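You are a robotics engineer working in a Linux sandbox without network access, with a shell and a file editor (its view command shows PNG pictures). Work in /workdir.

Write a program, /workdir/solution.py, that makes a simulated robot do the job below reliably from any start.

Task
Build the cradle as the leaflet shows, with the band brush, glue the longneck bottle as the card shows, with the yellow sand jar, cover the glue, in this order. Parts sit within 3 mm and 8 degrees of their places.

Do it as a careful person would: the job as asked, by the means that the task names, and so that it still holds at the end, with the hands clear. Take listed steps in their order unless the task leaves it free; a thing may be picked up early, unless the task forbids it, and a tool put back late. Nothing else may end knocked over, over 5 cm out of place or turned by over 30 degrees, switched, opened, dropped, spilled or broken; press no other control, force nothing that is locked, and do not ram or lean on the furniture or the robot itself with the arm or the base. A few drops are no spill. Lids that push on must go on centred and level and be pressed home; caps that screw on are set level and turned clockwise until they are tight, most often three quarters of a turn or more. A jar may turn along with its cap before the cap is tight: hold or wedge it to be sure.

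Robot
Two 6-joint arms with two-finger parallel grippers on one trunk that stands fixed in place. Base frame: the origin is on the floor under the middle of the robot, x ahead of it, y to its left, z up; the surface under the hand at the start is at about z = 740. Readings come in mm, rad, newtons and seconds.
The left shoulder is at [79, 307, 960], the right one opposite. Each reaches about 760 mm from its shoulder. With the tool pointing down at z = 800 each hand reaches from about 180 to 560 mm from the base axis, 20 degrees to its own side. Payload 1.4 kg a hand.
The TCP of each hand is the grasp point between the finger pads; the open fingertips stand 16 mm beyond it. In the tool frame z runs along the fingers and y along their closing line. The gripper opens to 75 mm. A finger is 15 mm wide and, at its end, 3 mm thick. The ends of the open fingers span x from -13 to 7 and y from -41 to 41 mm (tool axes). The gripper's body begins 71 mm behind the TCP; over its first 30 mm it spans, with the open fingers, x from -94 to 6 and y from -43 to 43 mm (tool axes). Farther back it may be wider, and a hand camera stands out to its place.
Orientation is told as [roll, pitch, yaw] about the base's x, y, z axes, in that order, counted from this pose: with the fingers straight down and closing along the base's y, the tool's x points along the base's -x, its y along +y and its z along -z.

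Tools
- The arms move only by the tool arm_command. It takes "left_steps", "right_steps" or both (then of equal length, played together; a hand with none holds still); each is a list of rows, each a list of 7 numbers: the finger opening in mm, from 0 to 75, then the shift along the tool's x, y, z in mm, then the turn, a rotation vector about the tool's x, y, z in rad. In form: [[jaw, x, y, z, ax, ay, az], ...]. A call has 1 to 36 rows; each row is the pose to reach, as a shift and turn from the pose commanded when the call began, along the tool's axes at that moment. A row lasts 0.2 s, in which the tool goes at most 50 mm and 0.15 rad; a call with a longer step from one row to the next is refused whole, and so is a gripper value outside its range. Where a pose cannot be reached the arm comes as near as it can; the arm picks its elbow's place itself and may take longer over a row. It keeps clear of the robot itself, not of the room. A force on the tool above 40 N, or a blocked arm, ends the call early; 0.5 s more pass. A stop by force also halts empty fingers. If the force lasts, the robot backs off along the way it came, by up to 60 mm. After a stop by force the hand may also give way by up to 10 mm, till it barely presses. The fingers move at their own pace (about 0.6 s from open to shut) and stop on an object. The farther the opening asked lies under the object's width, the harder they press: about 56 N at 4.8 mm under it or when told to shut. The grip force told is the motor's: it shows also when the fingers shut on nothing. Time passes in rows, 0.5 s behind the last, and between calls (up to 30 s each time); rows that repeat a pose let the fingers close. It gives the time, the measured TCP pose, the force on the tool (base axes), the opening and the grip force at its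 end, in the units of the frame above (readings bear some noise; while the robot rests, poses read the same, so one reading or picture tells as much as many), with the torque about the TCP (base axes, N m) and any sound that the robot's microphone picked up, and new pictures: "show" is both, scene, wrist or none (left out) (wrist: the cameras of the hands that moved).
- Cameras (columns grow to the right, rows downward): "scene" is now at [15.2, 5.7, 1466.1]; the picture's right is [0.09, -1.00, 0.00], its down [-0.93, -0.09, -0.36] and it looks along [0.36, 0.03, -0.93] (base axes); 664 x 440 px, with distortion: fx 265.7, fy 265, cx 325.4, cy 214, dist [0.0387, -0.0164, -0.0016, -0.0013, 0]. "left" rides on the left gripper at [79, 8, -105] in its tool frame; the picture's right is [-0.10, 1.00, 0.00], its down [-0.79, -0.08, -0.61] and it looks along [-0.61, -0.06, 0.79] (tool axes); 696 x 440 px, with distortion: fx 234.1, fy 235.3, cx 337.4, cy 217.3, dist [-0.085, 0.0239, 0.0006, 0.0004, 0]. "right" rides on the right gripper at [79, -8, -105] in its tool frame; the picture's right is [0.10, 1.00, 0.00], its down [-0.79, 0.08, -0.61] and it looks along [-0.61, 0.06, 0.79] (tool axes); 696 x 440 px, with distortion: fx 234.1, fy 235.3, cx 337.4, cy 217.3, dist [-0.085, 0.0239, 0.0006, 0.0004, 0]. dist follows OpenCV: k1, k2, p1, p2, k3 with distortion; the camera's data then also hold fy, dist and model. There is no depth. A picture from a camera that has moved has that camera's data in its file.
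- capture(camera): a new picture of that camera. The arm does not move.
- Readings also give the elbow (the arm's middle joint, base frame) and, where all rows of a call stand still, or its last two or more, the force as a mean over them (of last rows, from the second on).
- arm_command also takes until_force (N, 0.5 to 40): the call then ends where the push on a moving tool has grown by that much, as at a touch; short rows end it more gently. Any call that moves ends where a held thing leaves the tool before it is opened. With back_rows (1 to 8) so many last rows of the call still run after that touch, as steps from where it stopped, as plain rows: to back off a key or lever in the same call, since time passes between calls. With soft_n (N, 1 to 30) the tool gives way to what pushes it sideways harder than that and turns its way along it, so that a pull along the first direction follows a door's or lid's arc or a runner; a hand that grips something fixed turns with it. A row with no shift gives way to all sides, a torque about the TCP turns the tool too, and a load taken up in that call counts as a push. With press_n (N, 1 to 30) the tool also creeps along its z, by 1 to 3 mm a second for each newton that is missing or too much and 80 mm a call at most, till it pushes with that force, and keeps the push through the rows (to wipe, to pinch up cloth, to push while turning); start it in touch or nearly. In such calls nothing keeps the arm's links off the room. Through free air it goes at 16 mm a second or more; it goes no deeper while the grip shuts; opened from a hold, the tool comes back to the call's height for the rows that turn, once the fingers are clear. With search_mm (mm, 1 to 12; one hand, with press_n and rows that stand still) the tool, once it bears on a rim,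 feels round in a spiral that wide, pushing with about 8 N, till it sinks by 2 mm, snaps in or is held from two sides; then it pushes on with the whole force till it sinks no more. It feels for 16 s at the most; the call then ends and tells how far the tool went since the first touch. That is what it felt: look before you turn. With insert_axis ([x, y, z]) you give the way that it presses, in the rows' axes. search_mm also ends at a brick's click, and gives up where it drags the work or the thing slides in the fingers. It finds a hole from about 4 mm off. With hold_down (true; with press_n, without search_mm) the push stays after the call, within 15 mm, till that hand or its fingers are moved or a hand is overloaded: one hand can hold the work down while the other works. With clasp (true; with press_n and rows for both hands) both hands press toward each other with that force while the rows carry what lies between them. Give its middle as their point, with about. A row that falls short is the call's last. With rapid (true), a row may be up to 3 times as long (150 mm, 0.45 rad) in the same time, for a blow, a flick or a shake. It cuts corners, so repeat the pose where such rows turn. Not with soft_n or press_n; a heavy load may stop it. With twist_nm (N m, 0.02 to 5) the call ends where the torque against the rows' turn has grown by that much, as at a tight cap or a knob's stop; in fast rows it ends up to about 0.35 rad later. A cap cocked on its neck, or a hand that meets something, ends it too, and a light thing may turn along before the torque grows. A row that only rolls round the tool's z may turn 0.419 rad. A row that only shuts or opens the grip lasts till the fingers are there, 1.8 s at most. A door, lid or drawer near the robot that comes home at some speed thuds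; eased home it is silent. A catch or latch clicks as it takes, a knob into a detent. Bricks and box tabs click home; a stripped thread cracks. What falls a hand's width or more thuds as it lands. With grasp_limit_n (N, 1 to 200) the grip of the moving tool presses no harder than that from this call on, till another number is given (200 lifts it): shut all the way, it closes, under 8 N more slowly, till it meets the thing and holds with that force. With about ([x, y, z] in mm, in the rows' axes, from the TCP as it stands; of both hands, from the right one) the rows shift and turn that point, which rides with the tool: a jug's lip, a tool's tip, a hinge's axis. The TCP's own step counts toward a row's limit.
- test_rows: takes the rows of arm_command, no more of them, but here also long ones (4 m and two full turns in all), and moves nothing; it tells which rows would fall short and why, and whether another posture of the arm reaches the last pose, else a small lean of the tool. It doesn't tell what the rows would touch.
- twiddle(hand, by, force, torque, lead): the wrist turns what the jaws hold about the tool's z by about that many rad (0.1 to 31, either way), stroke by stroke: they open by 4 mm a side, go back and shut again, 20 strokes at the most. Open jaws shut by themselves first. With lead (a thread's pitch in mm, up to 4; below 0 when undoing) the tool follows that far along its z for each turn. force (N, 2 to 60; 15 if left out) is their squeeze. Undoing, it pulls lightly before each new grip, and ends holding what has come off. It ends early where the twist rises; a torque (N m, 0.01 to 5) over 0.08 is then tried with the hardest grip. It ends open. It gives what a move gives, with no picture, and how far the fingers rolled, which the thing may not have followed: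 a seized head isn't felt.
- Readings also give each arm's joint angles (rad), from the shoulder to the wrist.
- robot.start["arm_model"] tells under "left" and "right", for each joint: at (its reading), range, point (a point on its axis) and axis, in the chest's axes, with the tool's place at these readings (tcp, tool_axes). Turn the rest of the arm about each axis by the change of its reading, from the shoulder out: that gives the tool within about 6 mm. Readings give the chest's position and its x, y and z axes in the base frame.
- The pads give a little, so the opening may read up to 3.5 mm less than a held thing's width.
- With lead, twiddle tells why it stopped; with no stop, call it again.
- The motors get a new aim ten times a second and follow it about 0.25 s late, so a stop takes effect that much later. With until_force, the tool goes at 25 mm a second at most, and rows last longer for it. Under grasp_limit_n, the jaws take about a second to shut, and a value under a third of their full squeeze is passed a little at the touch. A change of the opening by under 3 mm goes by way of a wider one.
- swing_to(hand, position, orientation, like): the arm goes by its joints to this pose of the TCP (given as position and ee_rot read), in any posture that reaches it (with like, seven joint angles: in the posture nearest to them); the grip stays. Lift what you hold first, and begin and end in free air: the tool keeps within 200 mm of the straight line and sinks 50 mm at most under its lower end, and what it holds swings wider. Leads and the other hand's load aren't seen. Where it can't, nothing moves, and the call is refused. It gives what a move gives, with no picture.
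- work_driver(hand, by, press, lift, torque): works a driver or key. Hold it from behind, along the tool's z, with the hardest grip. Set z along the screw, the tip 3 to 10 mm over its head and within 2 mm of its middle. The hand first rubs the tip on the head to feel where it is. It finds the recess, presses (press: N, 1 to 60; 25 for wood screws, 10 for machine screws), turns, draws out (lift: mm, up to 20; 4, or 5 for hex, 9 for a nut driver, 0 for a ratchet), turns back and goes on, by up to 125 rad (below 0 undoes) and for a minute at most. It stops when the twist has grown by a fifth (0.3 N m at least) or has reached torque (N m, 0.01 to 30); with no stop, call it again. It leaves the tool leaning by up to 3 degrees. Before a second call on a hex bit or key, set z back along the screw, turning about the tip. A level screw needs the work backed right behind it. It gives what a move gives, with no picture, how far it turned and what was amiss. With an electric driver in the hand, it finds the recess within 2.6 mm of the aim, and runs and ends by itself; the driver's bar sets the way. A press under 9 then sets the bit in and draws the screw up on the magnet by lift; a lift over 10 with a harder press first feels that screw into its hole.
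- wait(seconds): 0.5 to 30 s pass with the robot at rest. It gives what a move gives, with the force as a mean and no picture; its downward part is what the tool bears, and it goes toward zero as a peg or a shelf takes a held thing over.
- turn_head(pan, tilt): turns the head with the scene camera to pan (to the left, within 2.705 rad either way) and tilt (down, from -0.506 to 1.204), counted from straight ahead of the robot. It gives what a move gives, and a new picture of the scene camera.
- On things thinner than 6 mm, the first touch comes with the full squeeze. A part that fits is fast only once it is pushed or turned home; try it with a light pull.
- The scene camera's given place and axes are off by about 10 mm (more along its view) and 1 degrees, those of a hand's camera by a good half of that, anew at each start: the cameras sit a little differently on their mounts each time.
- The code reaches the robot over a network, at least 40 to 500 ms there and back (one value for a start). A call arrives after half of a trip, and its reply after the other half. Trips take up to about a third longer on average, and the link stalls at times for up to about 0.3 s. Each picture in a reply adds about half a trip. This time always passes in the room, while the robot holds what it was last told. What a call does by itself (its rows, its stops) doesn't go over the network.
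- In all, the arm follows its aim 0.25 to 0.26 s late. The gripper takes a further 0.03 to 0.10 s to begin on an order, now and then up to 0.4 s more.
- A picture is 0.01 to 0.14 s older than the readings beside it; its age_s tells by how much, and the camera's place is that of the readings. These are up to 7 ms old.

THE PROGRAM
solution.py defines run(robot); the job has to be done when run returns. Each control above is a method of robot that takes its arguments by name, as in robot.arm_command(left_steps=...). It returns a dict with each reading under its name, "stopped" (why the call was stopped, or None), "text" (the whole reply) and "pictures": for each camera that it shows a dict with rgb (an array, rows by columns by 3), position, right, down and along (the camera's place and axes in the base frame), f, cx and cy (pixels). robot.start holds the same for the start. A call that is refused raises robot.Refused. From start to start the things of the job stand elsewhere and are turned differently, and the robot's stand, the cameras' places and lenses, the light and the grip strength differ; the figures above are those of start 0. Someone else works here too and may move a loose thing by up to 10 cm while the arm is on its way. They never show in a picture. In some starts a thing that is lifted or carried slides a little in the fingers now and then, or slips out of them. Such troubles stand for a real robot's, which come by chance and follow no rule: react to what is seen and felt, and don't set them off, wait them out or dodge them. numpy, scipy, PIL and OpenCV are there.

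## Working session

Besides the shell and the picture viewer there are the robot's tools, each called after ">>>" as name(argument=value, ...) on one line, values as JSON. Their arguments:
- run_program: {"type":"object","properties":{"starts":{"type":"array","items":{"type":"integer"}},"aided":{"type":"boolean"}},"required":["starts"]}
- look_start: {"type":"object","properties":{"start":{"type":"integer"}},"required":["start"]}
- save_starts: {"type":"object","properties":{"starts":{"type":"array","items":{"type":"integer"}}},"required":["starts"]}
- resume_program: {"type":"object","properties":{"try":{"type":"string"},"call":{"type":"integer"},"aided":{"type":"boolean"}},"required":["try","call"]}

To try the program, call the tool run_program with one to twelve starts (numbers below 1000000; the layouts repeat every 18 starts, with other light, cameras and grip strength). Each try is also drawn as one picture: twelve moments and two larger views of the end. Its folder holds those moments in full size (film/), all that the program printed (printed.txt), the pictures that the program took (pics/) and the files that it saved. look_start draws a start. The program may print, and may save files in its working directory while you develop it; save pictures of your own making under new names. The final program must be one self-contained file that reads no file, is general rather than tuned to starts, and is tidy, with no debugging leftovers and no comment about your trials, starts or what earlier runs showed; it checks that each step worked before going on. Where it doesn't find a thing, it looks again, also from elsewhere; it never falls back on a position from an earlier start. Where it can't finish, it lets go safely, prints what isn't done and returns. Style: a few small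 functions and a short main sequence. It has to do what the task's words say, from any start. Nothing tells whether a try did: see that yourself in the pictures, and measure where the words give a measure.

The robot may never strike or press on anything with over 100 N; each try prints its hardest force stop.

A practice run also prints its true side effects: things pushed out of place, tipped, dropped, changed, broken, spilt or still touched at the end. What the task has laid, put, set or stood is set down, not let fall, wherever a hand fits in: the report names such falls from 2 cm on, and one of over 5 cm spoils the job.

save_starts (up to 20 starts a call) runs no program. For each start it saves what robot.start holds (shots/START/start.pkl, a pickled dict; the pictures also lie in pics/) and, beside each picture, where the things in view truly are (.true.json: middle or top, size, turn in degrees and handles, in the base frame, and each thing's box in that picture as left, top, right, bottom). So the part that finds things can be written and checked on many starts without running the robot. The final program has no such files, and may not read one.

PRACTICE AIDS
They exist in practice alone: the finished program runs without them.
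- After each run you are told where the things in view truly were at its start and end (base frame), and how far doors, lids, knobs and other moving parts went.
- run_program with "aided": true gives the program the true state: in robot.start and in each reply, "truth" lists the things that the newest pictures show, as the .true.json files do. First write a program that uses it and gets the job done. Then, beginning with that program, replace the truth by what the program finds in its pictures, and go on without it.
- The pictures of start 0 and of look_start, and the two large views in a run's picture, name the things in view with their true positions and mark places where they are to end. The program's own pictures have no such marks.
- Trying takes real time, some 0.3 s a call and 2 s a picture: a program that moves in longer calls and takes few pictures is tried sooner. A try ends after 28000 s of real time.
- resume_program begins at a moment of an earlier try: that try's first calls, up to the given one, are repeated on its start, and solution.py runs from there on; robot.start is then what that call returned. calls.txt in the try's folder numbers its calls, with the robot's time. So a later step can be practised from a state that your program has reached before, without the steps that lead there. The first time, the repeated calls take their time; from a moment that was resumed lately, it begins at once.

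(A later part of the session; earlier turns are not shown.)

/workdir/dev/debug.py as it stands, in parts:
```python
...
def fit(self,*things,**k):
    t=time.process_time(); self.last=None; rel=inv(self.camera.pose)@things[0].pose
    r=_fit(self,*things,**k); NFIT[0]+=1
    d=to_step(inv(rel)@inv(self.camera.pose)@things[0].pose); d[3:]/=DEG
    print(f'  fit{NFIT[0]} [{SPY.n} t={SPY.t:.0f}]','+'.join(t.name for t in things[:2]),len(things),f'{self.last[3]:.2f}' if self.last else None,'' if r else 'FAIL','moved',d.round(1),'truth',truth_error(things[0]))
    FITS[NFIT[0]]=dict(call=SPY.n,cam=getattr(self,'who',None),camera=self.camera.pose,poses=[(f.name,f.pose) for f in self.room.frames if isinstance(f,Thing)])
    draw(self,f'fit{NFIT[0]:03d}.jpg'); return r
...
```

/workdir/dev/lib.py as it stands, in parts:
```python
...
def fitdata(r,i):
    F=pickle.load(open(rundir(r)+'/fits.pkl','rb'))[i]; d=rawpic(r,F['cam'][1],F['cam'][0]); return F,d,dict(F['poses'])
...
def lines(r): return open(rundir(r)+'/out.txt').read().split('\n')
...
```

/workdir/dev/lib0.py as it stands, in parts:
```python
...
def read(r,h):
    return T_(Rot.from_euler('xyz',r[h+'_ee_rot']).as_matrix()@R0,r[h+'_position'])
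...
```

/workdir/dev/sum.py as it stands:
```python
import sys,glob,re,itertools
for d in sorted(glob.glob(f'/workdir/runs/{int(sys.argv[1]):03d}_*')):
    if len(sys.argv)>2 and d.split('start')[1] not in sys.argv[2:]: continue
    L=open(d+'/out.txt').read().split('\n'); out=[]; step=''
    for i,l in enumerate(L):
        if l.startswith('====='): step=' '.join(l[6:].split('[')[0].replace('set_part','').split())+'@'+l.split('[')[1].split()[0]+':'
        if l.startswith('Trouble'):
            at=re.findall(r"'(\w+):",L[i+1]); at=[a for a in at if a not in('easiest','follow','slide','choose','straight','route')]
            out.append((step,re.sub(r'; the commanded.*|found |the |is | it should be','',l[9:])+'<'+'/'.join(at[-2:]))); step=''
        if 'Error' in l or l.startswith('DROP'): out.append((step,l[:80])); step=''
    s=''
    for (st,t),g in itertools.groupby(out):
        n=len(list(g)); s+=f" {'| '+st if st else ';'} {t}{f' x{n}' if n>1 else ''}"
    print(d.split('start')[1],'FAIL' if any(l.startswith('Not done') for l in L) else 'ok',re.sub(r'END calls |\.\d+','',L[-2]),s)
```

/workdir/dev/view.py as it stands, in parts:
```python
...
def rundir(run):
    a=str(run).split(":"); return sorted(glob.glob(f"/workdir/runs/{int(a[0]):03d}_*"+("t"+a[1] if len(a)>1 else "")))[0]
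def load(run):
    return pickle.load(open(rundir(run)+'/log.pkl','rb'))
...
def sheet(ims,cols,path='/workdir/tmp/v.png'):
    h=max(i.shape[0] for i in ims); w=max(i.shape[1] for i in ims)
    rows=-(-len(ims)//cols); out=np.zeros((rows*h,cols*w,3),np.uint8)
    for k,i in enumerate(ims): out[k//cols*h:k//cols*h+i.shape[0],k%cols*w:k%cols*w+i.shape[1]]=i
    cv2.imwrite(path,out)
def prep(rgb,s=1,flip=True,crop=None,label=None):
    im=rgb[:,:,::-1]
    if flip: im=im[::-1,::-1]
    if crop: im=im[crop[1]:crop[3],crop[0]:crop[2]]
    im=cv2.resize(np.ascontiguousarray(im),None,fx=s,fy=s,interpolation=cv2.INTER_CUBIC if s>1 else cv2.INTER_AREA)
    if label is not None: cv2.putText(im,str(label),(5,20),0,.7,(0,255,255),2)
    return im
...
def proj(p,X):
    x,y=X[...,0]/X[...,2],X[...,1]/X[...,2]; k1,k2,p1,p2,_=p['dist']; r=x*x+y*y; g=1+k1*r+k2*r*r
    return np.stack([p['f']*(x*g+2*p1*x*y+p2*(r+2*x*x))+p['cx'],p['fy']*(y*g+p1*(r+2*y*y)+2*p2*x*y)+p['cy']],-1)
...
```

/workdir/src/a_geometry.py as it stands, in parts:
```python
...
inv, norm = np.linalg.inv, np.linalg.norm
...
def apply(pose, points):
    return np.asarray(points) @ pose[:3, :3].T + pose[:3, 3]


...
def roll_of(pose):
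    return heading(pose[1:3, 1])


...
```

>>> run_program(starts=[144,145,146,147,148,149,150,151,152,153,154,155], aided=true)

```text
start 144: the program ran to its end; ended at 1511 s after 709 calls; force stops 0; side effects: none; picture: runs/031_start144/film.png
truly, at the start (base frame, mm): cradle bed middle [345.0, 105.0, 748.0], turned -90.0 degrees; roller cheek middle [419.0, 502.0, 767.0], turned -93.0 degrees; roller cheek middle [416.0, 447.0, 767.0], turned -93.0 degrees; rubber roller middle [237.0, 478.0, 762.0], turned -5.0 degrees; rubber roller middle [292.0, 476.0, 762.0], turned -5.0 degrees; end stop middle [413.0, 392.0, 789.0], turned -93.0 degrees; neck fork middle [410.0, 333.0, 780.0], turned -93.0 degrees; catch pan middle [298.0, 345.0, 757.0], turned 120.0 degrees; sand guard middle [340.0, 473.0, 794.0], turned -93.0 degrees; longneck bottle middle [420.0, -193.0, 779.0], turned 111.0 degrees; crank cork middle [363.0, -313.0, 759.0], turned -72.0 degrees; band brush middle [346.0, -154.0, 765.0], turned 91.0 degrees; yellow sand jar middle [211.0, 71.0, 779.0], turned -146.0 degrees; cradle parts tray middle [339.0, 411.0, 761.0], turned -93.0 degrees; bottle and brush tray middle [392.0, -196.0, 761.0], turned -89.0 degrees; glue jar middle [210.0, -257.0, 787.0], turned 96.0 degrees
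truly, at the end (base frame, mm): cradle bed middle [317.0, 104.0, 748.0], turned 56.0 degrees; roller cheek middle [251.0, 6.0, 767.0], turned -124.0 degrees; roller cheek middle [303.0, 84.0, 767.0], turned -124.0 degrees; rubber roller middle [256.0, 58.0, 776.0], turned -33.0 degrees; rubber roller middle [298.0, 32.0, 776.0], turned 147.0 degrees; end stop middle [241.0, -9.0, 789.0], turned -125.0 degrees; neck fork middle [366.0, 179.0, 780.0], turned -123.0 degrees; catch pan middle [340.0, 139.0, 757.0], turned -124.0 degrees; sand guard middle [291.0, 172.0, 794.0], turned -124.0 degrees; longneck bottle middle [309.0, 93.0, 809.0], turned -33.0 degrees; crank cork middle [391.0, 203.0, 800.0], turned -33.0 degrees; band brush middle [346.0, -150.0, 765.0], turned 90.0 degrees; yellow sand jar middle [228.0, -67.0, 779.0], turned -162.0 degrees; cradle parts tray middle [339.0, 411.0, 761.0], turned -93.0 degrees; glue jar middle [210.0, -257.0, 787.0], turned 96.0 degrees; bottle and brush tray middle [392.0, -195.0, 761.0], turned -89.0 degrees

start 145: the program ran to its end; ended at 485 s after 203 calls; force stops 0; side effects: cradle roller0 is still touched; picture: runs/031_start145/film.png
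truly, at the start (base frame, mm): cradle bed middle [445.0, 55.0, 748.0], turned -90.0 degrees; roller cheek middle [500.0, 474.0, 767.0], turned -85.0 degrees; roller cheek middle [505.0, 420.0, 767.0], turned -85.0 degrees; rubber roller middle [324.0, 427.0, 762.0], turned -46.0 degrees; rubber roller middle [378.0, 431.0, 762.0], turned -46.0 degrees; end stop middle [509.0, 365.0, 789.0], turned -85.0 degrees; neck fork middle [514.0, 305.0, 780.0], turned -85.0 degrees; catch pan middle [367.0, 300.0, 757.0], turned -85.0 degrees; sand guard middle [426.0, 435.0, 794.0], turned -85.0 degrees; longneck bottle middle [543.0, -253.0, 779.0], turned 106.0 degrees; crank cork middle [460.0, -443.0, 751.0], turned 114.0 degrees; band brush middle [470.0, -212.0, 765.0], turned 90.0 degrees; yellow sand jar middle [345.0, -189.0, 779.0], turned -53.0 degrees; cradle parts tray middle [433.0, 374.0, 761.0], turned -85.0 degrees; glue jar middle [308.0, -347.0, 787.0], turned 104.0 degrees; bottle and brush tray middle [515.0, -255.0, 761.0], turned -90.0 degrees
truly, at the end (base frame, mm): cradle bed middle [407.0, 35.0, 748.0], turned 58.0 degrees; roller cheek middle [345.0, -65.0, 767.0], turned -122.0 degrees; roller cheek middle [394.0, 14.0, 767.0], turned -122.0 degrees; rubber roller middle [351.0, -10.0, 812.0], turned -31.0 degrees; rubber roller middle [390.0, -37.0, 776.0], turned 148.0 degrees; end stop middle [509.0, 365.0, 789.0], turned -85.0 degrees; neck fork middle [514.0, 305.0, 780.0], turned -85.0 degrees; catch pan middle [367.0, 300.0, 757.0], turned -85.0 degrees; sand guard middle [426.0, 435.0, 794.0], turned -85.0 degrees; longneck bottle middle [543.0, -253.0, 779.0], turned 106.0 degrees; crank cork middle [460.0, -443.0, 751.0], turned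 114.0 degrees; band brush middle [470.0, -212.0, 765.0], turned 90.0 degrees; yellow sand jar middle [345.0, -189.0, 779.0], turned -53.0 degrees; bottle and brush tray middle [515.0, -255.0, 761.0], turned -90.0 degrees; glue jar middle [308.0, -347.0, 787.0], turned 104.0 degrees; cradle parts tray middle [433.0, 374.0, 761.0], turned -85.0 degrees

start 146: the program ran to its end; ended at 1409 s after 599 calls; force stops 0; side effects: none; picture: runs/031_start146/film.png
truly, at the start (base frame, mm): cradle bed middle [395.0, 55.0, 748.0], turned -90.0 degrees; roller cheek middle [468.0, 466.0, 767.0], turned -93.0 degrees; roller cheek middle [466.0, 411.0, 767.0], turned -93.0 degrees; rubber roller middle [287.0, 442.0, 762.0], turned -92.0 degrees; rubber roller middle [342.0, 439.0, 762.0], turned -92.0 degrees; end stop middle [463.0, 356.0, 789.0], turned -93.0 degrees; neck fork middle [460.0, 296.0, 780.0], turned -93.0 degrees; catch pan middle [575.0, 359.0, 751.0], turned 1.0 degrees; sand guard middle [390.0, 437.0, 794.0], turned -93.0 degrees; longneck bottle middle [493.0, -253.0, 779.0], turned 106.0 degrees; crank cork middle [342.0, -397.0, 751.0], turned 113.0 degrees; band brush middle [420.0, -213.0, 765.0], turned 90.0 degrees; yellow sand jar middle [255.0, 152.0, 779.0], turned 11.0 degrees; glue jar middle [313.0, -310.0, 787.0], turned 95.0 degrees; cradle parts tray middle [389.0, 375.0, 761.0], turned -93.0 degrees; bottle and brush tray middle [465.0, -255.0, 761.0], turned -90.0 degrees
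truly, at the end (base frame, mm): cradle bed middle [366.0, 46.0, 748.0], turned 58.0 degrees; roller cheek middle [303.0, -54.0, 767.0], turned -122.0 degrees; roller cheek middle [353.0, 25.0, 767.0], turned -122.0 degrees; rubber roller middle [308.0, -1.0, 776.0], turned -32.0 degrees; rubber roller middle [349.0, -27.0, 776.0], turned -32.0 degrees; end stop middle [292.0, -72.0, 789.0], turned -122.0 degrees; neck fork middle [414.0, 121.0, 780.0], turned -122.0 degrees; catch pan middle [389.0, 81.0, 757.0], turned 58.0 degrees; sand guard middle [336.0, 114.0, 794.0], turned -122.0 degrees; longneck bottle middle [355.0, 29.0, 809.0], turned -32.0 degrees; crank cork middle [550.0, 162.0, 751.0], turned -101.0 degrees; band brush middle [420.0, -213.0, 765.0], turned 90.0 degrees; yellow sand jar middle [255.0, 152.0, 779.0], turned 11.0 degrees; bottle cradle leaflet middle [715.0, 68.0, 873.0], turned -94.0 degrees; cradle parts tray middle [389.0, 375.0, 761.0], turned -93.0 degrees; glue jar middle [313.0, -310.0, 787.0], turned 95.0 degrees

start 147: the program ran to its end; ended at 1646 s after 743 calls; force stops 0; side effects: none; picture: runs/031_start147/film.png
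truly, at the start (base frame, mm): cradle bed middle [345.0, 55.0, 748.0], turned -90.0 degrees; roller cheek middle [409.0, 476.0, 767.0], turned -90.0 degrees; roller cheek middle [410.0, 421.0, 767.0], turned -90.0 degrees; rubber roller middle [229.0, 441.0, 762.0], turned -85.0 degrees; rubber roller middle [284.0, 442.0, 762.0], turned -85.0 degrees; end stop middle [410.0, 366.0, 789.0], turned -90.0 degrees; neck fork middle [411.0, 306.0, 780.0], turned -90.0 degrees; catch pan middle [210.0, 132.0, 751.0], turned -19.0 degrees; sand guard middle [332.0, 442.0, 794.0], turned -90.0 degrees; longneck bottle middle [442.0, -252.0, 779.0], turned 115.0 degrees; crank cork middle [330.0, -379.0, 756.0], turned 10.0 degrees; band brush middle [367.0, -216.0, 765.0], turned 94.0 degrees; yellow sand jar middle [279.0, -207.0, 779.0], turned 163.0 degrees; glue jar middle [231.0, -332.0, 787.0], turned 67.0 degrees; cradle parts tray middle [335.0, 380.0, 761.0], turned -90.0 degrees; bottle and brush tray middle [414.0, -256.0, 761.0], turned -86.0 degrees
truly, at the end (base frame, mm): cradle bed middle [338.0, 50.0, 748.0], turned 60.0 degrees; roller cheek middle [280.0, -53.0, 767.0], turned -120.0 degrees; roller cheek middle [327.0, 29.0, 767.0], turned -120.0 degrees; rubber roller middle [282.0, -1.0, 776.0], turned 150.0 degrees; end stop middle [269.0, -71.0, 789.0], turned -120.0 degrees; neck fork middle [383.0, 127.0, 780.0], turned -119.0 degrees; catch pan middle [359.0, 86.0, 757.0], turned 60.0 degrees; sand guard middle [306.0, 117.0, 794.0], turned 60.0 degrees; longneck bottle middle [329.0, 32.0, 809.0], turned 150.0 degrees; crank cork middle [403.0, 148.0, 799.0], turned -30.0 degrees; band brush middle [379.0, 89.0, 934.0], turned -172.0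 degrees; yellow sand jar middle [279.0, -207.0, 779.0], turned 163.0 degrees; cradle parts tray middle [334.0, 380.0, 761.0], turned -90.0 degrees; bottle cradle leaflet middle [646.0, 92.0, 873.0], turned -82.0 degrees; bottle and brush tray middle [413.0, -256.0, 761.0], turned -86.0 degrees

start 148: the program ran to its end; ended at 1680 s after 777 calls; force stops 0; side effects: cradle crank is still touched; picture: runs/031_start148/film.png
truly, at the start (base frame, mm): cradle bed middle [395.0, -45.0, 748.0], turned -90.0 degrees; roller cheek middle [451.0, 385.0, 767.0], turned -87.0 degrees; roller cheek middle [454.0, 330.0, 767.0], turned -87.0 degrees; rubber roller middle [273.0, 342.0, 762.0], turned -83.0 degrees; rubber roller middle [328.0, 345.0, 762.0], turned -83.0 degrees; end stop middle [457.0, 275.0, 789.0], turned -87.0 degrees; neck fork middle [460.0, 215.0, 780.0], turned -87.0 degrees; catch pan middle [255.0, -1.0, 751.0], turned 170.0 degrees; sand guard middle [376.0, 347.0, 794.0], turned -87.0 degrees; longneck bottle middle [493.0, -353.0, 779.0], turned 112.0 degrees; crank cork middle [373.0, -478.0, 751.0], turned -25.0 degrees; band brush middle [420.0, -312.0, 765.0], turned 90.0 degrees; yellow sand jar middle [275.0, -272.0, 779.0], turned -168.0 degrees; cradle parts tray middle [381.0, 286.0, 761.0], turned -87.0 degrees; glue jar middle [290.0, -436.0, 787.0], turned 78.0 degrees; bottle and brush tray middle [465.0, -355.0, 761.0], turned -90.0 degrees
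truly, at the end (base frame, mm): cradle bed middle [380.0, -56.0, 748.0], turned 54.0 degrees; roller cheek middle [366.0, -76.0, 767.0], turned -126.0 degrees; rubber roller middle [320.0, -99.0, 776.0], turned -34.0 degrees; rubber roller middle [360.0, -128.0, 776.0], turned -36.0 degrees; neck fork middle [433.0, 16.0, 780.0], turned -126.0 degrees; catch pan middle [405.0, -22.0, 757.0], turned 54.0 degrees; sand guard middle [357.0, 12.0, 794.0], turned 54.0 degrees; longneck bottle middle [371.0, -70.0, 809.0], turned 145.0 degrees; crank cork middle [456.0, 39.0, 797.0], turned -36.0 degrees; yellow sand jar middle [414.0, -33.0, 881.0], turned -78.0 degrees; bottle cradle leaflet middle [682.0, 67.0, 873.0], turned -91.0 degrees; cradle parts tray middle [381.0, 285.0, 761.0], turned -87.0 degrees; bottle and brush tray middle [465.0, -355.0, 761.0], turned -90.0 degrees; next band card middle [743.0, -304.0, 847.0], turned -111.0 degrees; glue jar middle [290.0, -436.0, 787.0], turned 78.0 degrees

start 149: the program ran to its end; ended at 944 s after 450 calls; force stops 0; side effects: none; picture: runs/031_start149/film.png
truly, at the start (base frame, mm): cradle bed middle [387.0, 42.0, 748.0], turned 87.0 degrees; roller cheek middle [489.0, 447.0, 767.0], turned -87.0 degrees; roller cheek middle [492.0, 392.0, 767.0], turned -87.0 degrees; rubber roller middle [311.0, 406.0, 762.0], turned -48.0 degrees; rubber roller middle [366.0, 408.0, 762.0], turned -48.0 degrees; end stop middle [494.0, 337.0, 789.0], turned -87.0 degrees; neck fork middle [497.0, 277.0, 780.0], turned -87.0 degrees; catch pan middle [350.0, 278.0, 757.0], turned -87.0 degrees; sand guard middle [414.0, 411.0, 794.0], turned -87.0 degrees; longneck bottle middle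 [543.0, -253.0, 779.0], turned 106.0 degrees; crank cork middle [355.0, -425.0, 751.0], turned 106.0 degrees; band brush middle [470.0, -213.0, 765.0], turned 90.0 degrees; yellow sand jar middle [387.0, -176.0, 779.0], turned 75.0 degrees; glue jar middle [315.0, -280.0, 787.0], turned 110.0 degrees; bottle and brush tray middle [515.0, -255.0, 761.0], turned -90.0 degrees; cradle parts tray middle [418.0, 349.0, 761.0], turned -87.0 degrees
truly, at the end (base frame, mm): cradle bed middle [389.0, 29.0, 748.0], turned 54.0 degrees; roller cheek middle [319.0, -66.0, 767.0], turned -126.0 degrees; roller cheek middle [374.0, 10.0, 767.0], turned -126.0 degrees; rubber roller middle [326.0, -15.0, 776.0], turned -36.0 degrees; end stop middle [306.0, -83.0, 789.0], turned -126.0 degrees; neck fork middle [442.0, 100.0, 780.0], turned -127.0 degrees; catch pan middle [414.0, 63.0, 757.0], turned -126.0 degrees; sand guard middle [364.0, 99.0, 794.0], turned -127.0 degrees; longneck bottle middle [377.0, 13.0, 809.0], turned -36.0 degrees; crank cork middle [452.0, 241.0, 758.0], turned -8.0 degrees; band brush middle [434.0, 64.0, 932.0], turned -177.0 degrees; yellow sand jar middle [387.0, -176.0, 779.0], turned 75.0 degrees; cradle parts tray middle [418.0, 349.0, 761.0], turned -87.0 degrees; bottle cradle leaflet middle [757.0, 84.0, 873.0], turned -75.0 degrees; bottle and brush tray middle [514.0, -255.0, 761.0], turned -90.0 degrees; glue jar middle [315.0, -280.0, 787.0], turned 110.0 degrees

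start 150: the program ran to its end; ended at 870 s after 415 calls; force stops 0; side effects: none; picture: runs/031_start150/film.png
truly, at the start (base frame, mm): cradle bed middle [422.0, 85.0, 748.0], turned 0.0 degrees; roller cheek middle [509.0, 450.0, 767.0], turned -84.0 degrees; roller cheek middle [515.0, 395.0, 767.0], turned -84.0 degrees; rubber roller middle [333.0, 399.0, 762.0], turned -45.0 degrees; rubber roller middle [388.0, 405.0, 762.0], turned -45.0 degrees; end stop middle [520.0, 341.0, 789.0], turned -84.0 degrees; neck fork middle [526.0, 281.0, 780.0], turned -84.0 degrees; catch pan middle [379.0, 273.0, 757.0], turned -84.0 degrees; sand guard middle [436.0, 410.0, 794.0], turned -84.0 degrees; longneck bottle middle [543.0, -223.0, 779.0], turned 102.0 degrees; crank cork middle [467.0, -427.0, 751.0], turned -7.0 degrees; band brush middle [474.0, -177.0, 765.0], turned 85.0 degrees; yellow sand jar middle [317.0, -174.0, 779.0], turned 9.0 degrees; cradle parts tray middle [444.0, 348.0, 761.0], turned -84.0 degrees; glue jar middle [321.0, -343.0, 787.0], turned 57.0 degrees; bottle and brush tray middle [515.0, -223.0, 761.0], turned -95.0 degrees
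truly, at the end (base frame, mm): cradle bed middle [404.0, 32.0, 748.0], turned 58.0 degrees; roller cheek middle [341.0, -68.0, 767.0], turned -122.0 degrees; roller cheek middle [391.0, 11.0, 767.0], turned -122.0 degrees; rubber roller middle [345.0, -16.0, 776.0], turned -32.0 degrees; rubber roller middle [386.0, -42.0, 776.0], turned 148.0 degrees; end stop middle [330.0, -86.0, 789.0], turned -122.0 degrees; neck fork middle [451.0, 107.0, 780.0], turned -122.0 degrees; catch pan middle [427.0, 67.0, 757.0], turned -122.0 degrees; sand guard middle [374.0, 101.0, 794.0], turned -122.0 degrees; longneck bottle middle [393.0, 15.0, 809.0], turned 148.0 degrees; crank cork middle [418.0, -188.0, 755.0], turned -5.0 degrees; band brush middle [474.0, -177.0, 765.0], turned 85.0 degrees; yellow sand jar middle [317.0, -174.0, 779.0], turned 9.0 degrees; bottle and brush tray middle [515.0, -223.0, 761.0], turned -95.0 degrees; glue jar middle [321.0, -343.0, 787.0], turned 57.0 degrees; next band card middle [754.0, -318.0, 847.0], turned -123.0 degrees

start 151: the program ran to its end; ended at 1028 s after 420 calls; force stops 0; side effects: cradle crank is still touched; picture: runs/031_start151/film.png
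truly, at the start (base frame, mm): cradle bed middle [495.0, 5.0, 748.0], turned -90.0 degrees; roller cheek middle [569.0, 427.0, 767.0], turned -87.0 degrees; roller cheek middle [572.0, 372.0, 767.0], turned -87.0 degrees; rubber roller middle [391.0, 386.0, 762.0], turned -64.0 degrees; rubber roller middle [446.0, 388.0, 762.0], turned -64.0 degrees; end stop middle [574.0, 317.0, 789.0], turned -87.0 degrees; neck fork middle [577.0, 257.0, 780.0], turned -87.0 degrees; catch pan middle [459.0, 266.0, 757.0], turned -102.0 degrees; sand guard middle [494.0, 390.0, 794.0], turned -87.0 degrees; longneck bottle middle [580.0, -327.0, 779.0], turned 106.0 degrees; crank cork middle [618.0, -130.0, 751.0], turned 62.0 degrees; band brush middle [507.0, -287.0, 765.0], turned 90.0 degrees; yellow sand jar middle [360.0, -198.0, 779.0], turned -64.0 degrees; glue jar middle [389.0, -383.0, 787.0], turned 62.0 degrees; cradle parts tray middle [499.0, 328.0, 761.0], turned -87.0 degrees; bottle and brush tray middle [552.0, -329.0, 761.0], turned -90.0 degrees
truly, at the end (base frame, mm): cradle bed middle [439.0, -9.0, 748.0], turned 58.0 degrees; roller cheek middle [377.0, -109.0, 767.0], turned -122.0 degrees; roller cheek middle [426.0, -29.0, 767.0], turned -122.0 degrees; rubber roller middle [380.0, -57.0, 776.0], turned 148.0 degrees; end stop middle [366.0, -128.0, 789.0], turned -122.0 degrees; neck fork middle [486.0, 67.0, 780.0], turned -122.0 degrees; catch pan middle [462.0, 26.0, 757.0], turned -122.0 degrees; sand guard middle [409.0, 59.0, 794.0], turned -122.0 degrees; longneck bottle middle [428.0, -26.0, 809.0], turned 148.0 degrees; crank cork middle [413.0, 12.0, 963.0], turned -134.0 degrees; band brush middle [507.0, -287.0, 765.0], turned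 90.0 degrees; yellow sand jar middle [360.0, -198.0, 779.0], turned -64.0 degrees; cradle parts tray middle [499.0, 328.0, 761.0], turned -87.0 degrees; bottle cradle leaflet middle [816.0, 45.0, 873.0], turned -86.0 degrees; bottle and brush tray middle [552.0, -329.0, 761.0], turned -90.0 degrees; glue jar middle [389.0, -383.0, 787.0], turned 62.0 degrees

start 152: the program ran to its end; ended at 375 s after 172 calls; force stops 0; side effects: none; picture: runs/031_start152/film.png
truly, at the start (base frame, mm): cradle bed middle [480.0, -145.0, 748.0], turned -70.0 degrees; roller cheek middle [494.0, 281.0, 767.0], turned -91.0 degrees; roller cheek middle [493.0, 226.0, 767.0], turned -91.0 degrees; rubber roller middle [313.0, 252.0, 762.0], turned -52.0 degrees; rubber roller middle [368.0, 251.0, 762.0], turned -52.0 degrees; end stop middle [492.0, 171.0, 789.0], turned -91.0 degrees; neck fork middle [490.0, 111.0, 780.0], turned -91.0 degrees; catch pan middle [344.0, 121.0, 757.0], turned -91.0 degrees; sand guard middle [416.0, 250.0, 794.0], turned -91.0 degrees; longneck bottle middle [543.0, -453.0, 779.0], turned 106.0 degrees; crank cork middle [323.0, -432.0, 751.0], turned 11.0 degrees; band brush middle [470.0, -413.0, 765.0], turned 90.0 degrees; yellow sand jar middle [313.0, -168.0, 779.0], turned -53.0 degrees; cradle parts tray middle [417.0, 188.0, 761.0], turned -91.0 degrees; glue jar middle [369.0, -522.0, 787.0], turned 96.0 degrees; bottle and brush tray middle [515.0, -455.0, 761.0], turned -90.0 degrees
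truly, at the end (base frame, mm): cradle bed middle [387.0, -136.0, 748.0], turned 57.0 degrees; roller cheek middle [322.0, -234.0, 767.0], turned -123.0 degrees; roller cheek middle [493.0, 226.0, 767.0], turned -91.0 degrees; rubber roller middle [313.0, 252.0, 762.0], turned -33.0 degrees; rubber roller middle [368.0, 251.0, 762.0], turned -33.0 degrees; end stop middle [492.0, 171.0, 789.0], turned -91.0 degrees; neck fork middle [490.0, 111.0, 780.0], turned -91.0 degrees; catch pan middle [344.0, 121.0, 757.0], turned -91.0 degrees; sand guard middle [412.0, 250.0, 794.0], turned -91.0 degrees; longneck bottle middle [543.0, -453.0, 779.0], turned 106.0 degrees; crank cork middle [323.0, -432.0, 751.0], turned 11.0 degrees; band brush middle [470.0, -413.0, 765.0], turned 90.0 degrees; yellow sand jar middle [363.0, -361.0, 779.0], turned 112.0 degrees; cradle parts tray middle [417.0, 188.0, 761.0], turned -91.0 degrees; glue jar middle [369.0, -522.0, 787.0], turned 96.0 degrees; bottle and brush tray middle [515.0, -455.0, 761.0], turned -90.0 degrees

start 153: the program ran to its end; ended at 1522 s after 720 calls; force stops 0; side effects: none; picture: runs/031_start153/film.png
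truly, at the start (base frame, mm): cradle bed middle [495.0, 105.0, 748.0], turned -90.0 degrees; roller cheek middle [558.0, 524.0, 767.0], turned -92.0 degrees; roller cheek middle [555.0, 469.0, 767.0], turned -92.0 degrees; rubber roller middle [376.0, 498.0, 762.0], turned -68.0 degrees; rubber roller middle [431.0, 496.0, 762.0], turned -68.0 degrees; end stop middle [553.0, 414.0, 789.0], turned -92.0 degrees; neck fork middle [551.0, 354.0, 780.0], turned -92.0 degrees; catch pan middle [426.0, 384.0, 757.0], turned 93.0 degrees; sand guard middle [479.0, 494.0, 794.0], turned -92.0 degrees; longneck bottle middle [602.0, -205.0, 779.0], turned 107.0 degrees; crank cork middle [621.0, -25.0, 751.0], turned -64.0 degrees; band brush middle [529.0, -166.0, 765.0], turned 91.0 degrees; yellow sand jar middle [404.0, -149.0, 779.0], turned 58.0 degrees; cradle parts tray middle [479.0, 432.0, 761.0], turned -92.0 degrees; glue jar middle [402.0, -302.0, 787.0], turned 99.0 degrees
truly, at the end (base frame, mm): cradle bed middle [421.0, 71.0, 748.0], turned 62.0 degrees; roller cheek middle [366.0, -34.0, 767.0], turned -118.0 degrees; roller cheek middle [409.0, 49.0, 767.0], turned -118.0 degrees; rubber roller middle [366.0, 18.0, 776.0], turned -28.0 degrees; rubber roller middle [409.0, -4.0, 776.0], turned -28.0 degrees; end stop middle [357.0, -50.0, 789.0], turned -118.0 degrees; neck fork middle [462.0, 149.0, 780.0], turned -118.0 degrees; catch pan middle [440.0, 108.0, 757.0], turned 63.0 degrees; sand guard middle [385.0, 137.0, 794.0], turned -118.0 degrees; longneck bottle middle [414.0, 57.0, 809.0], turned -28.0 degrees; crank cork middle [483.0, 176.0, 798.0], turned -28.0 degrees; band brush middle [528.0, -163.0, 765.0], turned 91.0 degrees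; yellow sand jar middle [404.0, -147.0, 779.0], turned -163.0 degrees; glue jar middle [396.0, -313.0, 787.0], turned 92.0 degrees; cradle parts tray middle [478.0, 429.0, 761.0], turned -93.0 degrees

start 154: the program ran to its end; ended at 913 s after 437 calls; force stops 0; side effects: none; picture: runs/031_start154/film.png
truly, at the start (base frame, mm): cradle bed middle [480.0, 117.0, 748.0], turned -176.0 degrees; roller cheek middle [541.0, 472.0, 767.0], turned -90.0 degrees; roller cheek middle [541.0, 417.0, 767.0], turned -90.0 degrees; rubber roller middle [361.0, 439.0, 762.0], turned -71.0 degrees; rubber roller middle [416.0, 439.0, 762.0], turned -71.0 degrees; neck fork middle [541.0, 302.0, 780.0], turned -90.0 degrees; catch pan middle [434.0, 313.0, 757.0], turned 11.0 degrees; sand guard middle [464.0, 439.0, 794.0], turned -90.0 degrees; longneck bottle middle [586.0, -255.0, 779.0], turned 109.0 degrees; crank cork middle [481.0, -364.0, 766.0], turned 97.0 degrees; band brush middle [513.0, -213.0, 765.0], turned 89.0 degrees; yellow sand jar middle [347.0, -18.0, 779.0], turned 16.0 degrees; glue jar middle [411.0, -293.0, 787.0], turned 82.0 degrees; cradle parts tray middle [466.0, 377.0, 761.0], turned -90.0 degrees; bottle and brush tray middle [558.0, -256.0, 761.0], turned -91.0 degrees
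truly, at the end (base frame, mm): cradle bed middle [413.0, 49.0, 748.0], turned 58.0 degrees; roller cheek middle [351.0, -51.0, 767.0], turned -122.0 degrees; roller cheek middle [400.0, 28.0, 767.0], turned -122.0 degrees; rubber roller middle [355.0, 2.0, 776.0], turned -32.0 degrees; rubber roller middle [396.0, -25.0, 776.0], turned -32.0 degrees; end stop middle [340.0, -68.0, 789.0], turned -122.0 degrees; neck fork middle [460.0, 125.0, 780.0], turned -122.0 degrees; catch pan middle [435.0, 85.0, 757.0], turned 58.0 degrees; sand guard middle [380.0, 119.0, 794.0], turned -122.0 degrees; longneck bottle middle [403.0, 34.0, 809.0], turned 148.0 degrees; crank cork middle [415.0, -163.0, 751.0], turned -86.0 degrees; band brush middle [513.0, -213.0, 765.0], turned 89.0 degrees; yellow sand jar middle [359.0, -145.0, 779.0], turned -153.0 degrees; glue jar middle [411.0, -293.0, 787.0], turned 82.0 degrees; bottle and brush tray middle [558.0, -256.0, 761.0], turned -91.0 degrees; next band card middle [770.0, -309.0, 847.0], turned -85.0 degrees

start 155: the program ran to its end; ended at 1713 s after 733 calls; force stops 0; side effects: none; picture: runs/031_start155/film.png
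truly, at the start (base frame, mm): cradle bed middle [495.0, 55.0, 748.0], turned -90.0 degrees; roller cheek middle [546.0, 489.0, 767.0], turned -82.0 degrees; roller cheek middle [554.0, 435.0, 767.0], turned -82.0 degrees; rubber roller middle [372.0, 432.0, 762.0], turned -43.0 degrees; rubber roller middle [427.0, 440.0, 762.0], turned -43.0 degrees; end stop middle [561.0, 380.0, 789.0], turned -82.0 degrees; neck fork middle [569.0, 321.0, 780.0], turned -82.0 degrees; catch pan middle [423.0, 308.0, 757.0], turned -82.0 degrees; sand guard middle [475.0, 446.0, 794.0], turned -82.0 degrees; longneck bottle middle [582.0, -252.0, 779.0], turned 110.0 degrees; crank cork middle [508.0, -367.0, 759.0], turned -129.0 degrees; band brush middle [510.0, -210.0, 765.0], turned 89.0 degrees; yellow sand jar middle [396.0, -244.0, 779.0], turned -125.0 degrees; glue jar middle [404.0, -354.0, 787.0], turned 78.0 degrees; cradle parts tray middle [485.0, 385.0, 761.0], turned -82.0 degrees; bottle and brush tray middle [554.0, -253.0, 761.0], turned -91.0 degrees
truly, at the end (base frame, mm): cradle bed middle [430.0, 15.0, 748.0], turned 58.0 degrees; roller cheek middle [367.0, -85.0, 767.0], turned -122.0 degrees; roller cheek middle [417.0, -6.0, 767.0], turned -122.0 degrees; rubber roller middle [372.0, -31.0, 776.0], turned 148.0 degrees; rubber roller middle [414.0, -57.0, 776.0], turned -32.0 degrees; end stop middle [357.0, -101.0, 789.0], turned -122.0 degrees; neck fork middle [478.0, 90.0, 780.0], turned -122.0 degrees; catch pan middle [453.0, 50.0, 757.0], turned 57.0 degrees; sand guard middle [400.0, 83.0, 794.0], turned -122.0 degrees; longneck bottle middle [426.0, 9.0, 809.0], turned -32.0 degrees; crank cork middle [501.0, 123.0, 797.0], turned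 -33.0 degrees; band brush middle [508.0, -207.0, 765.0], turned 88.0 degrees; yellow sand jar middle [401.0, -242.0, 779.0], turned -132.0 degrees; glue jar middle [404.0, -354.0, 787.0], turned 78.0 degrees; cradle parts tray middle [485.0, 385.0, 761.0], turned -82.0 degrees
```

```bash
cd /workdir && cp -r src tmp/src_bak3 && python3 dev/sum.py 31; head -1 runs/031_start144/out.txt; grep -h '=====' runs/031_start153/out.txt
```

```text
144 ok 709 t 1510 cpu 148 wall 74  | end stop@217: right arm fell short<face/travel ; right arm fell short<face/travel
145 FAIL 203 t 484 cpu 66 wall 12  | roller@131: right arm fell short<face/travel ; right arm fell short<face/travel x3
146 FAIL 599 t 1408 cpu 132 wall 49  | set_bed@32: bed not where<fetch/grasp | set_crank@341: crank did not click<set_crank ; crank did not click<set_crank x2 ; no way to grip crank<fetch/grasp
147 FAIL 743 t 1646 cpu 132 wall 64  | pan@164: pan did not go home<set_part ; pan did not go home<set_part | set_crank@364: crank did not click<set_crank ; crank did not click<set_crank x2 | glue_band@654: missed crank's knob<glue_part/hold_knob ; missed crank's knob<glue_part/hold_knob x2 ; no way to put brush down<put_aside/put_down
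148 FAIL 777 t 1680 cpu 135 wall 80  | cheek@45: cheek not where<set_part | pan@205: pan did not go home<set_part ; pan did not go home<set_part x2
149 FAIL 450 t 944 cpu 98 wall 34  | glue_band@387: crank not where it was<hold_knob/see_crank ; crank not where it was<hold_knob/see_crank x2 ; no way to put brush down<put_aside/put_down
150 FAIL 415 t 869 cpu 99 wall 25  | set_crank@328: crank not where<hand_over/grasp ; crank not where<hand_over/grasp x2 ; no way to grip crank<fetch/grasp
151 FAIL 420 t 1028 cpu 119 wall 29  | set_crank@321: crank not where<hand_over/grasp ; crank not where<hand_over/grasp x2 ; no way to grip crank<hand_over/grasp
152 FAIL 172 t 374 cpu 47 wall 8  | cheek@86: cheek not where<fetch/grasp | cheek@126: cheek not where<fetch/grasp ; cheek not where<fetch/grasp x3
153 ok 720 t 1521 cpu 126 wall 67  | set_crank@328: crank lies where no hand can pick it up<set_crank/fetch
154 FAIL 437 t 913 cpu 123 wall 25  | set_bed@27: bed not where<fetch/grasp | roller@165: roller not where<set_part | set_crank@384: no way to grip crank<hand_over/grasp ; no way to hand crank over<fetch/hand_over x2 ; crank not where<fetch/grasp
155 ok 733 t 1712 cpu 164 wall 77  | set_bed@27: no way to grip bed<fetch/grasp ; no way to grip bed<fetch/grasp | set_crank@334: no way to grip crank<hand_over/grasp ; no way to grip crank<hand_over/grasp x2
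threads [{'OPENBLAS_NUM_THREADS': '1', 'OMP_NUM_THREADS': '1'}, 1, 1, 1]
===== survey  [0 t=0] cpu 1 wall 0.0
===== set_bed  [27 t=88] cpu 16 wall 3.0
===== set_part cheek [64 t=175] cpu 36 wall 5.3
===== set_part cheek [92 t=220] cpu 40 wall 6.6
===== set_part roller [123 t=274] cpu 43 wall 7.8
===== set_part roller [152 t=337] cpu 51 wall 9.0
===== set_part pan [182 t=403] cpu 58 wall 10.3
===== set_part end stop [210 t=458] cpu 63 wall 12.3
===== set_part fork [238 t=515] cpu 68 wall 13.6
===== set_part guard [268 t=568] cpu 73 wall 15.0
===== set_part bottle [298 t=627] cpu 77 wall 16.4
===== set_crank  [328 t=683] cpu 83 wall 17.8
===== glue_band  [406 t=828] cpu 99 wall 23.6
===== pour_sand  [574 t=1178] cpu 115 wall 38.8
===== finish  [696 t=1487] cpu 125 wall 65.5
```

```bash
cd /workdir && ls runs/031_start153/ | grep -v 'fit\|ck_'; ls runs/031_start153/film; cat dev/tail.sh; sed -n '/===== glue_band/,$p' runs/031_start153/out.txt | grep -v '^  fit\|follow\|agreement' | cut -c1-110 | awk '/stroke/{n++; if(n>10) next} {print}' | head -90
```

```text
calls.txt
film
film.png
log.pkl
out.txt
pics
printed.txt
solution.py
00_0s.png
01_51s.png
02_116s.png
03_185s.png
04_283s.png
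05_437s.png
06_609s.png
07_709s.png
08_836s.png
09_1037s.png
10_1277s.png
11_1522s.png
#!/bin/bash
# tail.sh run start pattern|N : compact log
f=$(ls -d /workdir/runs/$(printf %03d $1)_start$2)/out.txt
if [[ $3 =~ ^[0-9]+$ ]]; then grep -v '^ *[~^]\|^  File\|^Traceback\|^    [a-z]\|easiest' $f | tail -n $3; else sed -n "/$3/,${4:-\$}p" $f | grep -v '^ *[~^]\|^  File\|^Traceback\|^    [a-z]\|easiest'; fi | sed 's/  */ /g; s/\[ /[/g; s/\.0\b//g; s/\. / /g; s/-0\b\([^.]\)/0\1/g; s/ t=[0-9]*//; s/ moved//; s/truth/T/; s/np.float64//g' | cut -c1-230
===== glue_band  [406 t=828] cpu 99 wall 23.6
  easiest grip the brush 3.98
  easiest come near the brush -31.69
  easiest grip the brush 3.94
  easiest dip the brush 1.0
  easiest bring the brush 1.0
  easiest see the brush 4.53
   bristles 1.0
   crank [ -3.89   0.06  -0.12 -63.87   0.14   0.01] [array([-19.2,   0. ,  -0. ]), array([118. ,   5.8, -10.9
   crank [ -4.08   0.1   -0.21 -63.68   0.17   0.04] [array([-19.2,  -0. ,  -0. ]), array([118. ,   5.9, -10.9
   stroke 157 [0.1 1.6 2.1] [-0.91 -0.03 -1.5 ]
   stroke 180.7 [-0.2 -3.9  2.1] [ 0.72  0.08 -1.5 ]
   stroke 157 [1.8 1.8 1.6] [-1.13 -0.07 -1.5 ]
   stroke 180.7 [ 0.4 -1.9  2.1] [ 0.68  0.12 -1.5 ]
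   crank [  -1.02    0.08   -0.32 -112.99    0.01    0.04] [array([-15.6,  -0.4,  -0. ]), array([121.4,  -4.8,
   stroke 157 [2.5 1.3 2.3] [-1.43 -0.1  -1.5 ]
   stroke 180.7 [ 1.3 -1.4  2.5] [ 0.52  0.15 -1.5 ]
   stroke 157 [0.1 0.2 1.9] [-1.44 -0.1  -1.5 ]
   stroke 180.7 [-1.9 -1.9  1.9] [ 0.75  0.18 -1.5 ]
  easiest dip the brush 1.0
  easiest bring the brush 1.0
  easiest see the brush 5.68
   bristles 1.0
   crank [  -0.6    -0.07   -0.26 -155.67    0.1    -0.  ] [array([-15.6,  -0.4,  -0. ]), array([121.5, -11.4,
   crank [  -0.63    0.11   -0.26 -155.51    0.09   -0.02] [array([-15.6,  -0.4,  -0. ]), array([121. , -10.6,
   stroke 157 [-0.5 -0.1  1.8] [-1.38 -0.1  -1.5 ]
   stroke 180.7 [ 1.5 -1.6  2.3] [ 0.57  0.21 -1.5 ]
   crank [  0.13   0.06  -0.31 157.71   0.12   0.08] [array([-14.8,   0.1,  -0. ]), array([122.4, -11. ,   4.2
  easiest dip the brush 1.0
  easiest bring the brush 1.01
  easiest see the brush 5.67
   bristles 1.0
   crank [  0.1   -0.43  -0.27 111.1   -0.15  -0.04] [array([-14.8,   0.1,  -0. ]), array([122.2,  -4.3,  11.2
   crank [  0.08  -0.35  -0.31 111.46  -0.14  -0.04] [array([-14.8,   0.1,  -0. ]), array([122.2,  -4.3,  11.2
   crank [ 0.8  -0.29 -0.26 63.18  0.03  0.01] [array([-14.3,  -0.8,  -0. ]), array([122.9,   5.1,  10.2])]
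  easiest dip the brush 1.0
  easiest bring the brush 1.01
  easiest see the brush 5.81
   bristles 1.0
   crank [ 0.69  0.05 -0.29 14.1   0.01  0.1 ] [array([-13.4,  -0.3,  -0. ]), array([122.7,  11.8,   2.2])]
   crank [ 0.84  0.11 -0.31 14.17 -0.    0.19] [array([-13.4,  -0.3,  -0. ]), array([122.7,  11.8,   2.2])]
   crank [  0.85   0.27  -0.17 -41.93   0.02   0.15] [array([-13.4,  -0.3,  -0. ]), array([122.8,   9.5,  -7.8
  easiest put the brush down 14.91
===== pour_sand  [574 t=1178] cpu 115 wall 38.8
   costs {np.float64(-0.5): np.float64(13.494651769608362), np.float64(-0.74): np.float64(5.4201197358485445),
  easiest grip the sand jar 11.99
  easiest come near the sand jar -31.02
  easiest grip the sand jar 12.08
  easiest pour the sand 5.66
   way (90, 70)
   crank [  0.11  -0.5    0.07 -87.69   0.16  -0.02] [array([-14.8,   0.1,  -0. ]), array([122.1,   0.1, -11.8
   crank [  0.03  -0.5   -0.09 -87.88   0.24  -0.12] [array([-14.8,   0.1,  -0. ]), array([122.1,   0.1, -11.8
   sand 110 0.0 [-37.91  -0.04  42.85 -81.75 117.21 -30.93]
   sand 112 0.007741935483870968 [-41.59   0.16  45.69 -81.89 117.86 -31.39]
   sand 114 0.15897435897435896 [-41.9    0.29  45.54 -81.79 117.76 -31.68]
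   sand 116 0.27483870967741936 [-42.13   0.45  45.48 -81.69 117.74 -31.93]
   crank [   1.5     0.03   -0.44 -132.86    0.08    0.07] [array([-13.4,  -0.3,  -0. ]), array([124.1,  -8.2,
   sand 118.0 0.3915900131406045 [-42.26   0.55  45.48 -81.67 117.69 -32.12]
   crank [  1.27  -0.34  -0.38 178.86  -0.26  -0.12] [array([-13.4,  -0.3,  -0. ]), array([123.3, -13.1,  -0.8
   sand 120.0 0.48638132295719844 [-42.41   0.66  45.45 -81.57 117.7  -32.3 ]
   crank [  1.69  -0.06  -0.33 135.23  -0.01  -0.06] [array([-13.4,  -0.3,  -0. ]), array([124.5,  -9. ,   8.2
   sand 122.0 0.5071895424836601 [-42.5    0.74  45.41 -81.52 117.68 -32.44]
   crank [ 2.3   0.23 -0.2  85.92  0.12  0.1 ] [array([-12.5,   0.2,  -0. ]), array([124.8,   1.2,  12.2])]
   sand 124.0 0.5554089709762533 [-42.6    0.82  45.38 -81.51 117.66 -32.59]
   crank [ 1.42  0.04 -0.36 36.49  0.11  0.18] [array([-13.4,  -0.3,  -0. ]), array([123.7,   9.7,   6.2])]
   sand 126.0 0.594885598923284 [-42.66   0.87  45.39 -81.49 117.6  -32.73]
   crank [  1.52  -0.55  -0.09 -16.7   -0.    -0.17] [array([-13.4,  -0.3,  -0. ]), array([123.2,  10.6,  -2.8
   sand 128.0 0.6062246278755075 [-42.68   0.9   45.41 -81.46 117.59 -32.8 ]
   crank [  1.19  -0.55  -0.29 -69.73   0.16  -0.09] [array([-13.4,  -0.3,  -0. ]), array([123.9,   3. , -11.8
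   sand 130.0 0.6112600536193029 [-42.94   0.85  44.78 -81.43 117.58 -32.74]
   crank [   2.34   -0.3    -0.32 -119.85    0.03    0.03] [array([-12.5,   0.2,  -0. ]), array([124.5,  -6.8,
===== finish  [696 t=1487] cpu 125 wall 65.5
   crank [   1.96    0.25   -0.37 -119.27   -0.01    0.06] [array([-13.4,  -0.3,  -0. ]), array([124. ,  -5.9,
   crank [  -0.36    0.02   -0.1  -118.78    0.19    0.19] [array([-15.6,  -0.3,  -0. ]), array([121.8,  -6. ,
  easiest put the sand jar down 373.15
END calls 720 t 1521.6 cpu 126 wall 67
```

View /workdir/runs/031_start153/film.png

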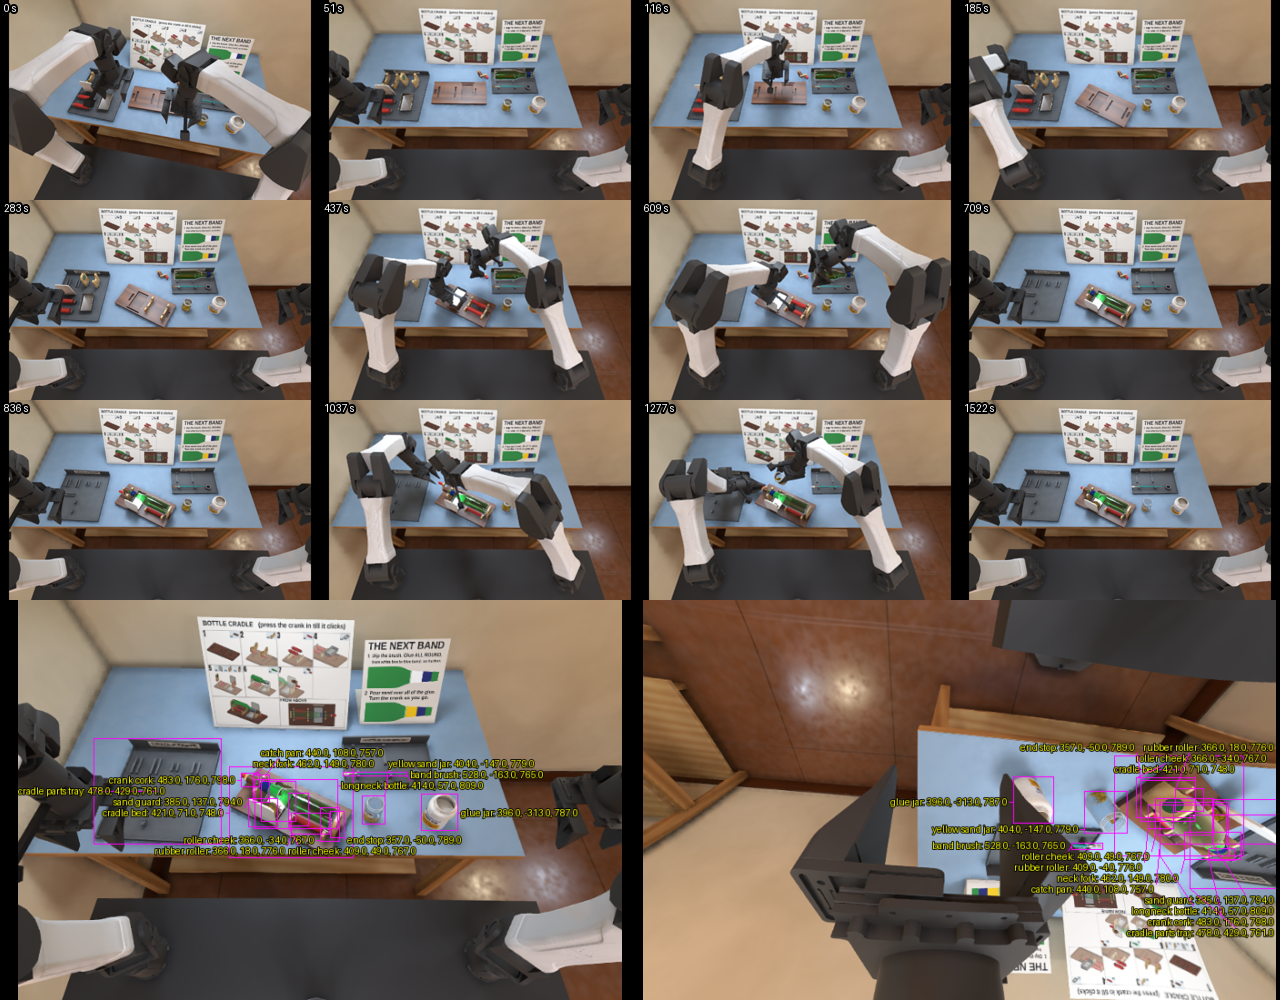

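```bash
cd /workdir && cat > dev/necks.py <<'E'
"python3 dev/necks.py run:start step cam [every]"
exec(open('/workdir/dev/lib.py').read())
def neck(r,i,half=36,s=3):
    F,d,P=fitdata(r,i); q=apply(inv(F['camera'])@P['bottle'],(169,0,0)); u,v=np.array(d['rgb'].shape[1::-1])-proj(d,q); half=int(34*d['f']/q[2])
    u=int(np.clip(u,half,696-half)); v=int(np.clip(v,half,440-half))
    return prep(d['rgb'],95/half,True,[u-half,v-half,u+half,v+half],int(roll_of(inv(P['bed'])@P['crank'])))[:190,:190]
def fits_of(r,step,cam,what):
    L=lines(r); FS=pickle.load(open(rundir(r)+'/fits.pkl','rb')); on=False; o={}
    for l in L:
        if l.startswith('====='): on=any(s in l for s in step.split(','))
        m=re.match(r'  fit(\d+) \[.*?\] '+what,l)
        if on and m and FS[int(m[1])]['cam'] and FS[int(m[1])]['cam'][0]==cam: o[FS[int(m[1])]['cam'][1]]=int(m[1])
    return list(o.values())
if __name__=='__main__':
    ims=[]
    for r in sys.argv[1].split(','):
        I=fits_of(r,sys.argv[2],sys.argv[3],{'left':'crank','right':'sand jar'}[sys.argv[3]]); print(I); ims+=[neck(r,i) for i in I]
    sheet(ims,int(sys.argv[4]))
E
python3 dev/necks.py 31:153 glue_band,pour_sand left 8; cp tmp/v.png tmp/v2.png;  python3 dev/necks.py 31:153,31:144,31:155 pour_sand right 8
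```

```text
[409, 413, 415, 428, 430, 432, 445, 447, 449, 462, 464, 466, 476, 480, 491, 495, 499, 503, 507, 511, 515, 519]
[472, 473, 474, 482, 485, 487, 489, 493, 497, 501, 505, 509, 513, 517]
[496, 497, 498, 510, 514, 518, 522, 530, 536, 542, 548, 554, 562, 570]
[493, 494, 495, 501, 503, 505, 507, 511, 515, 519, 523, 527, 531, 535]
```

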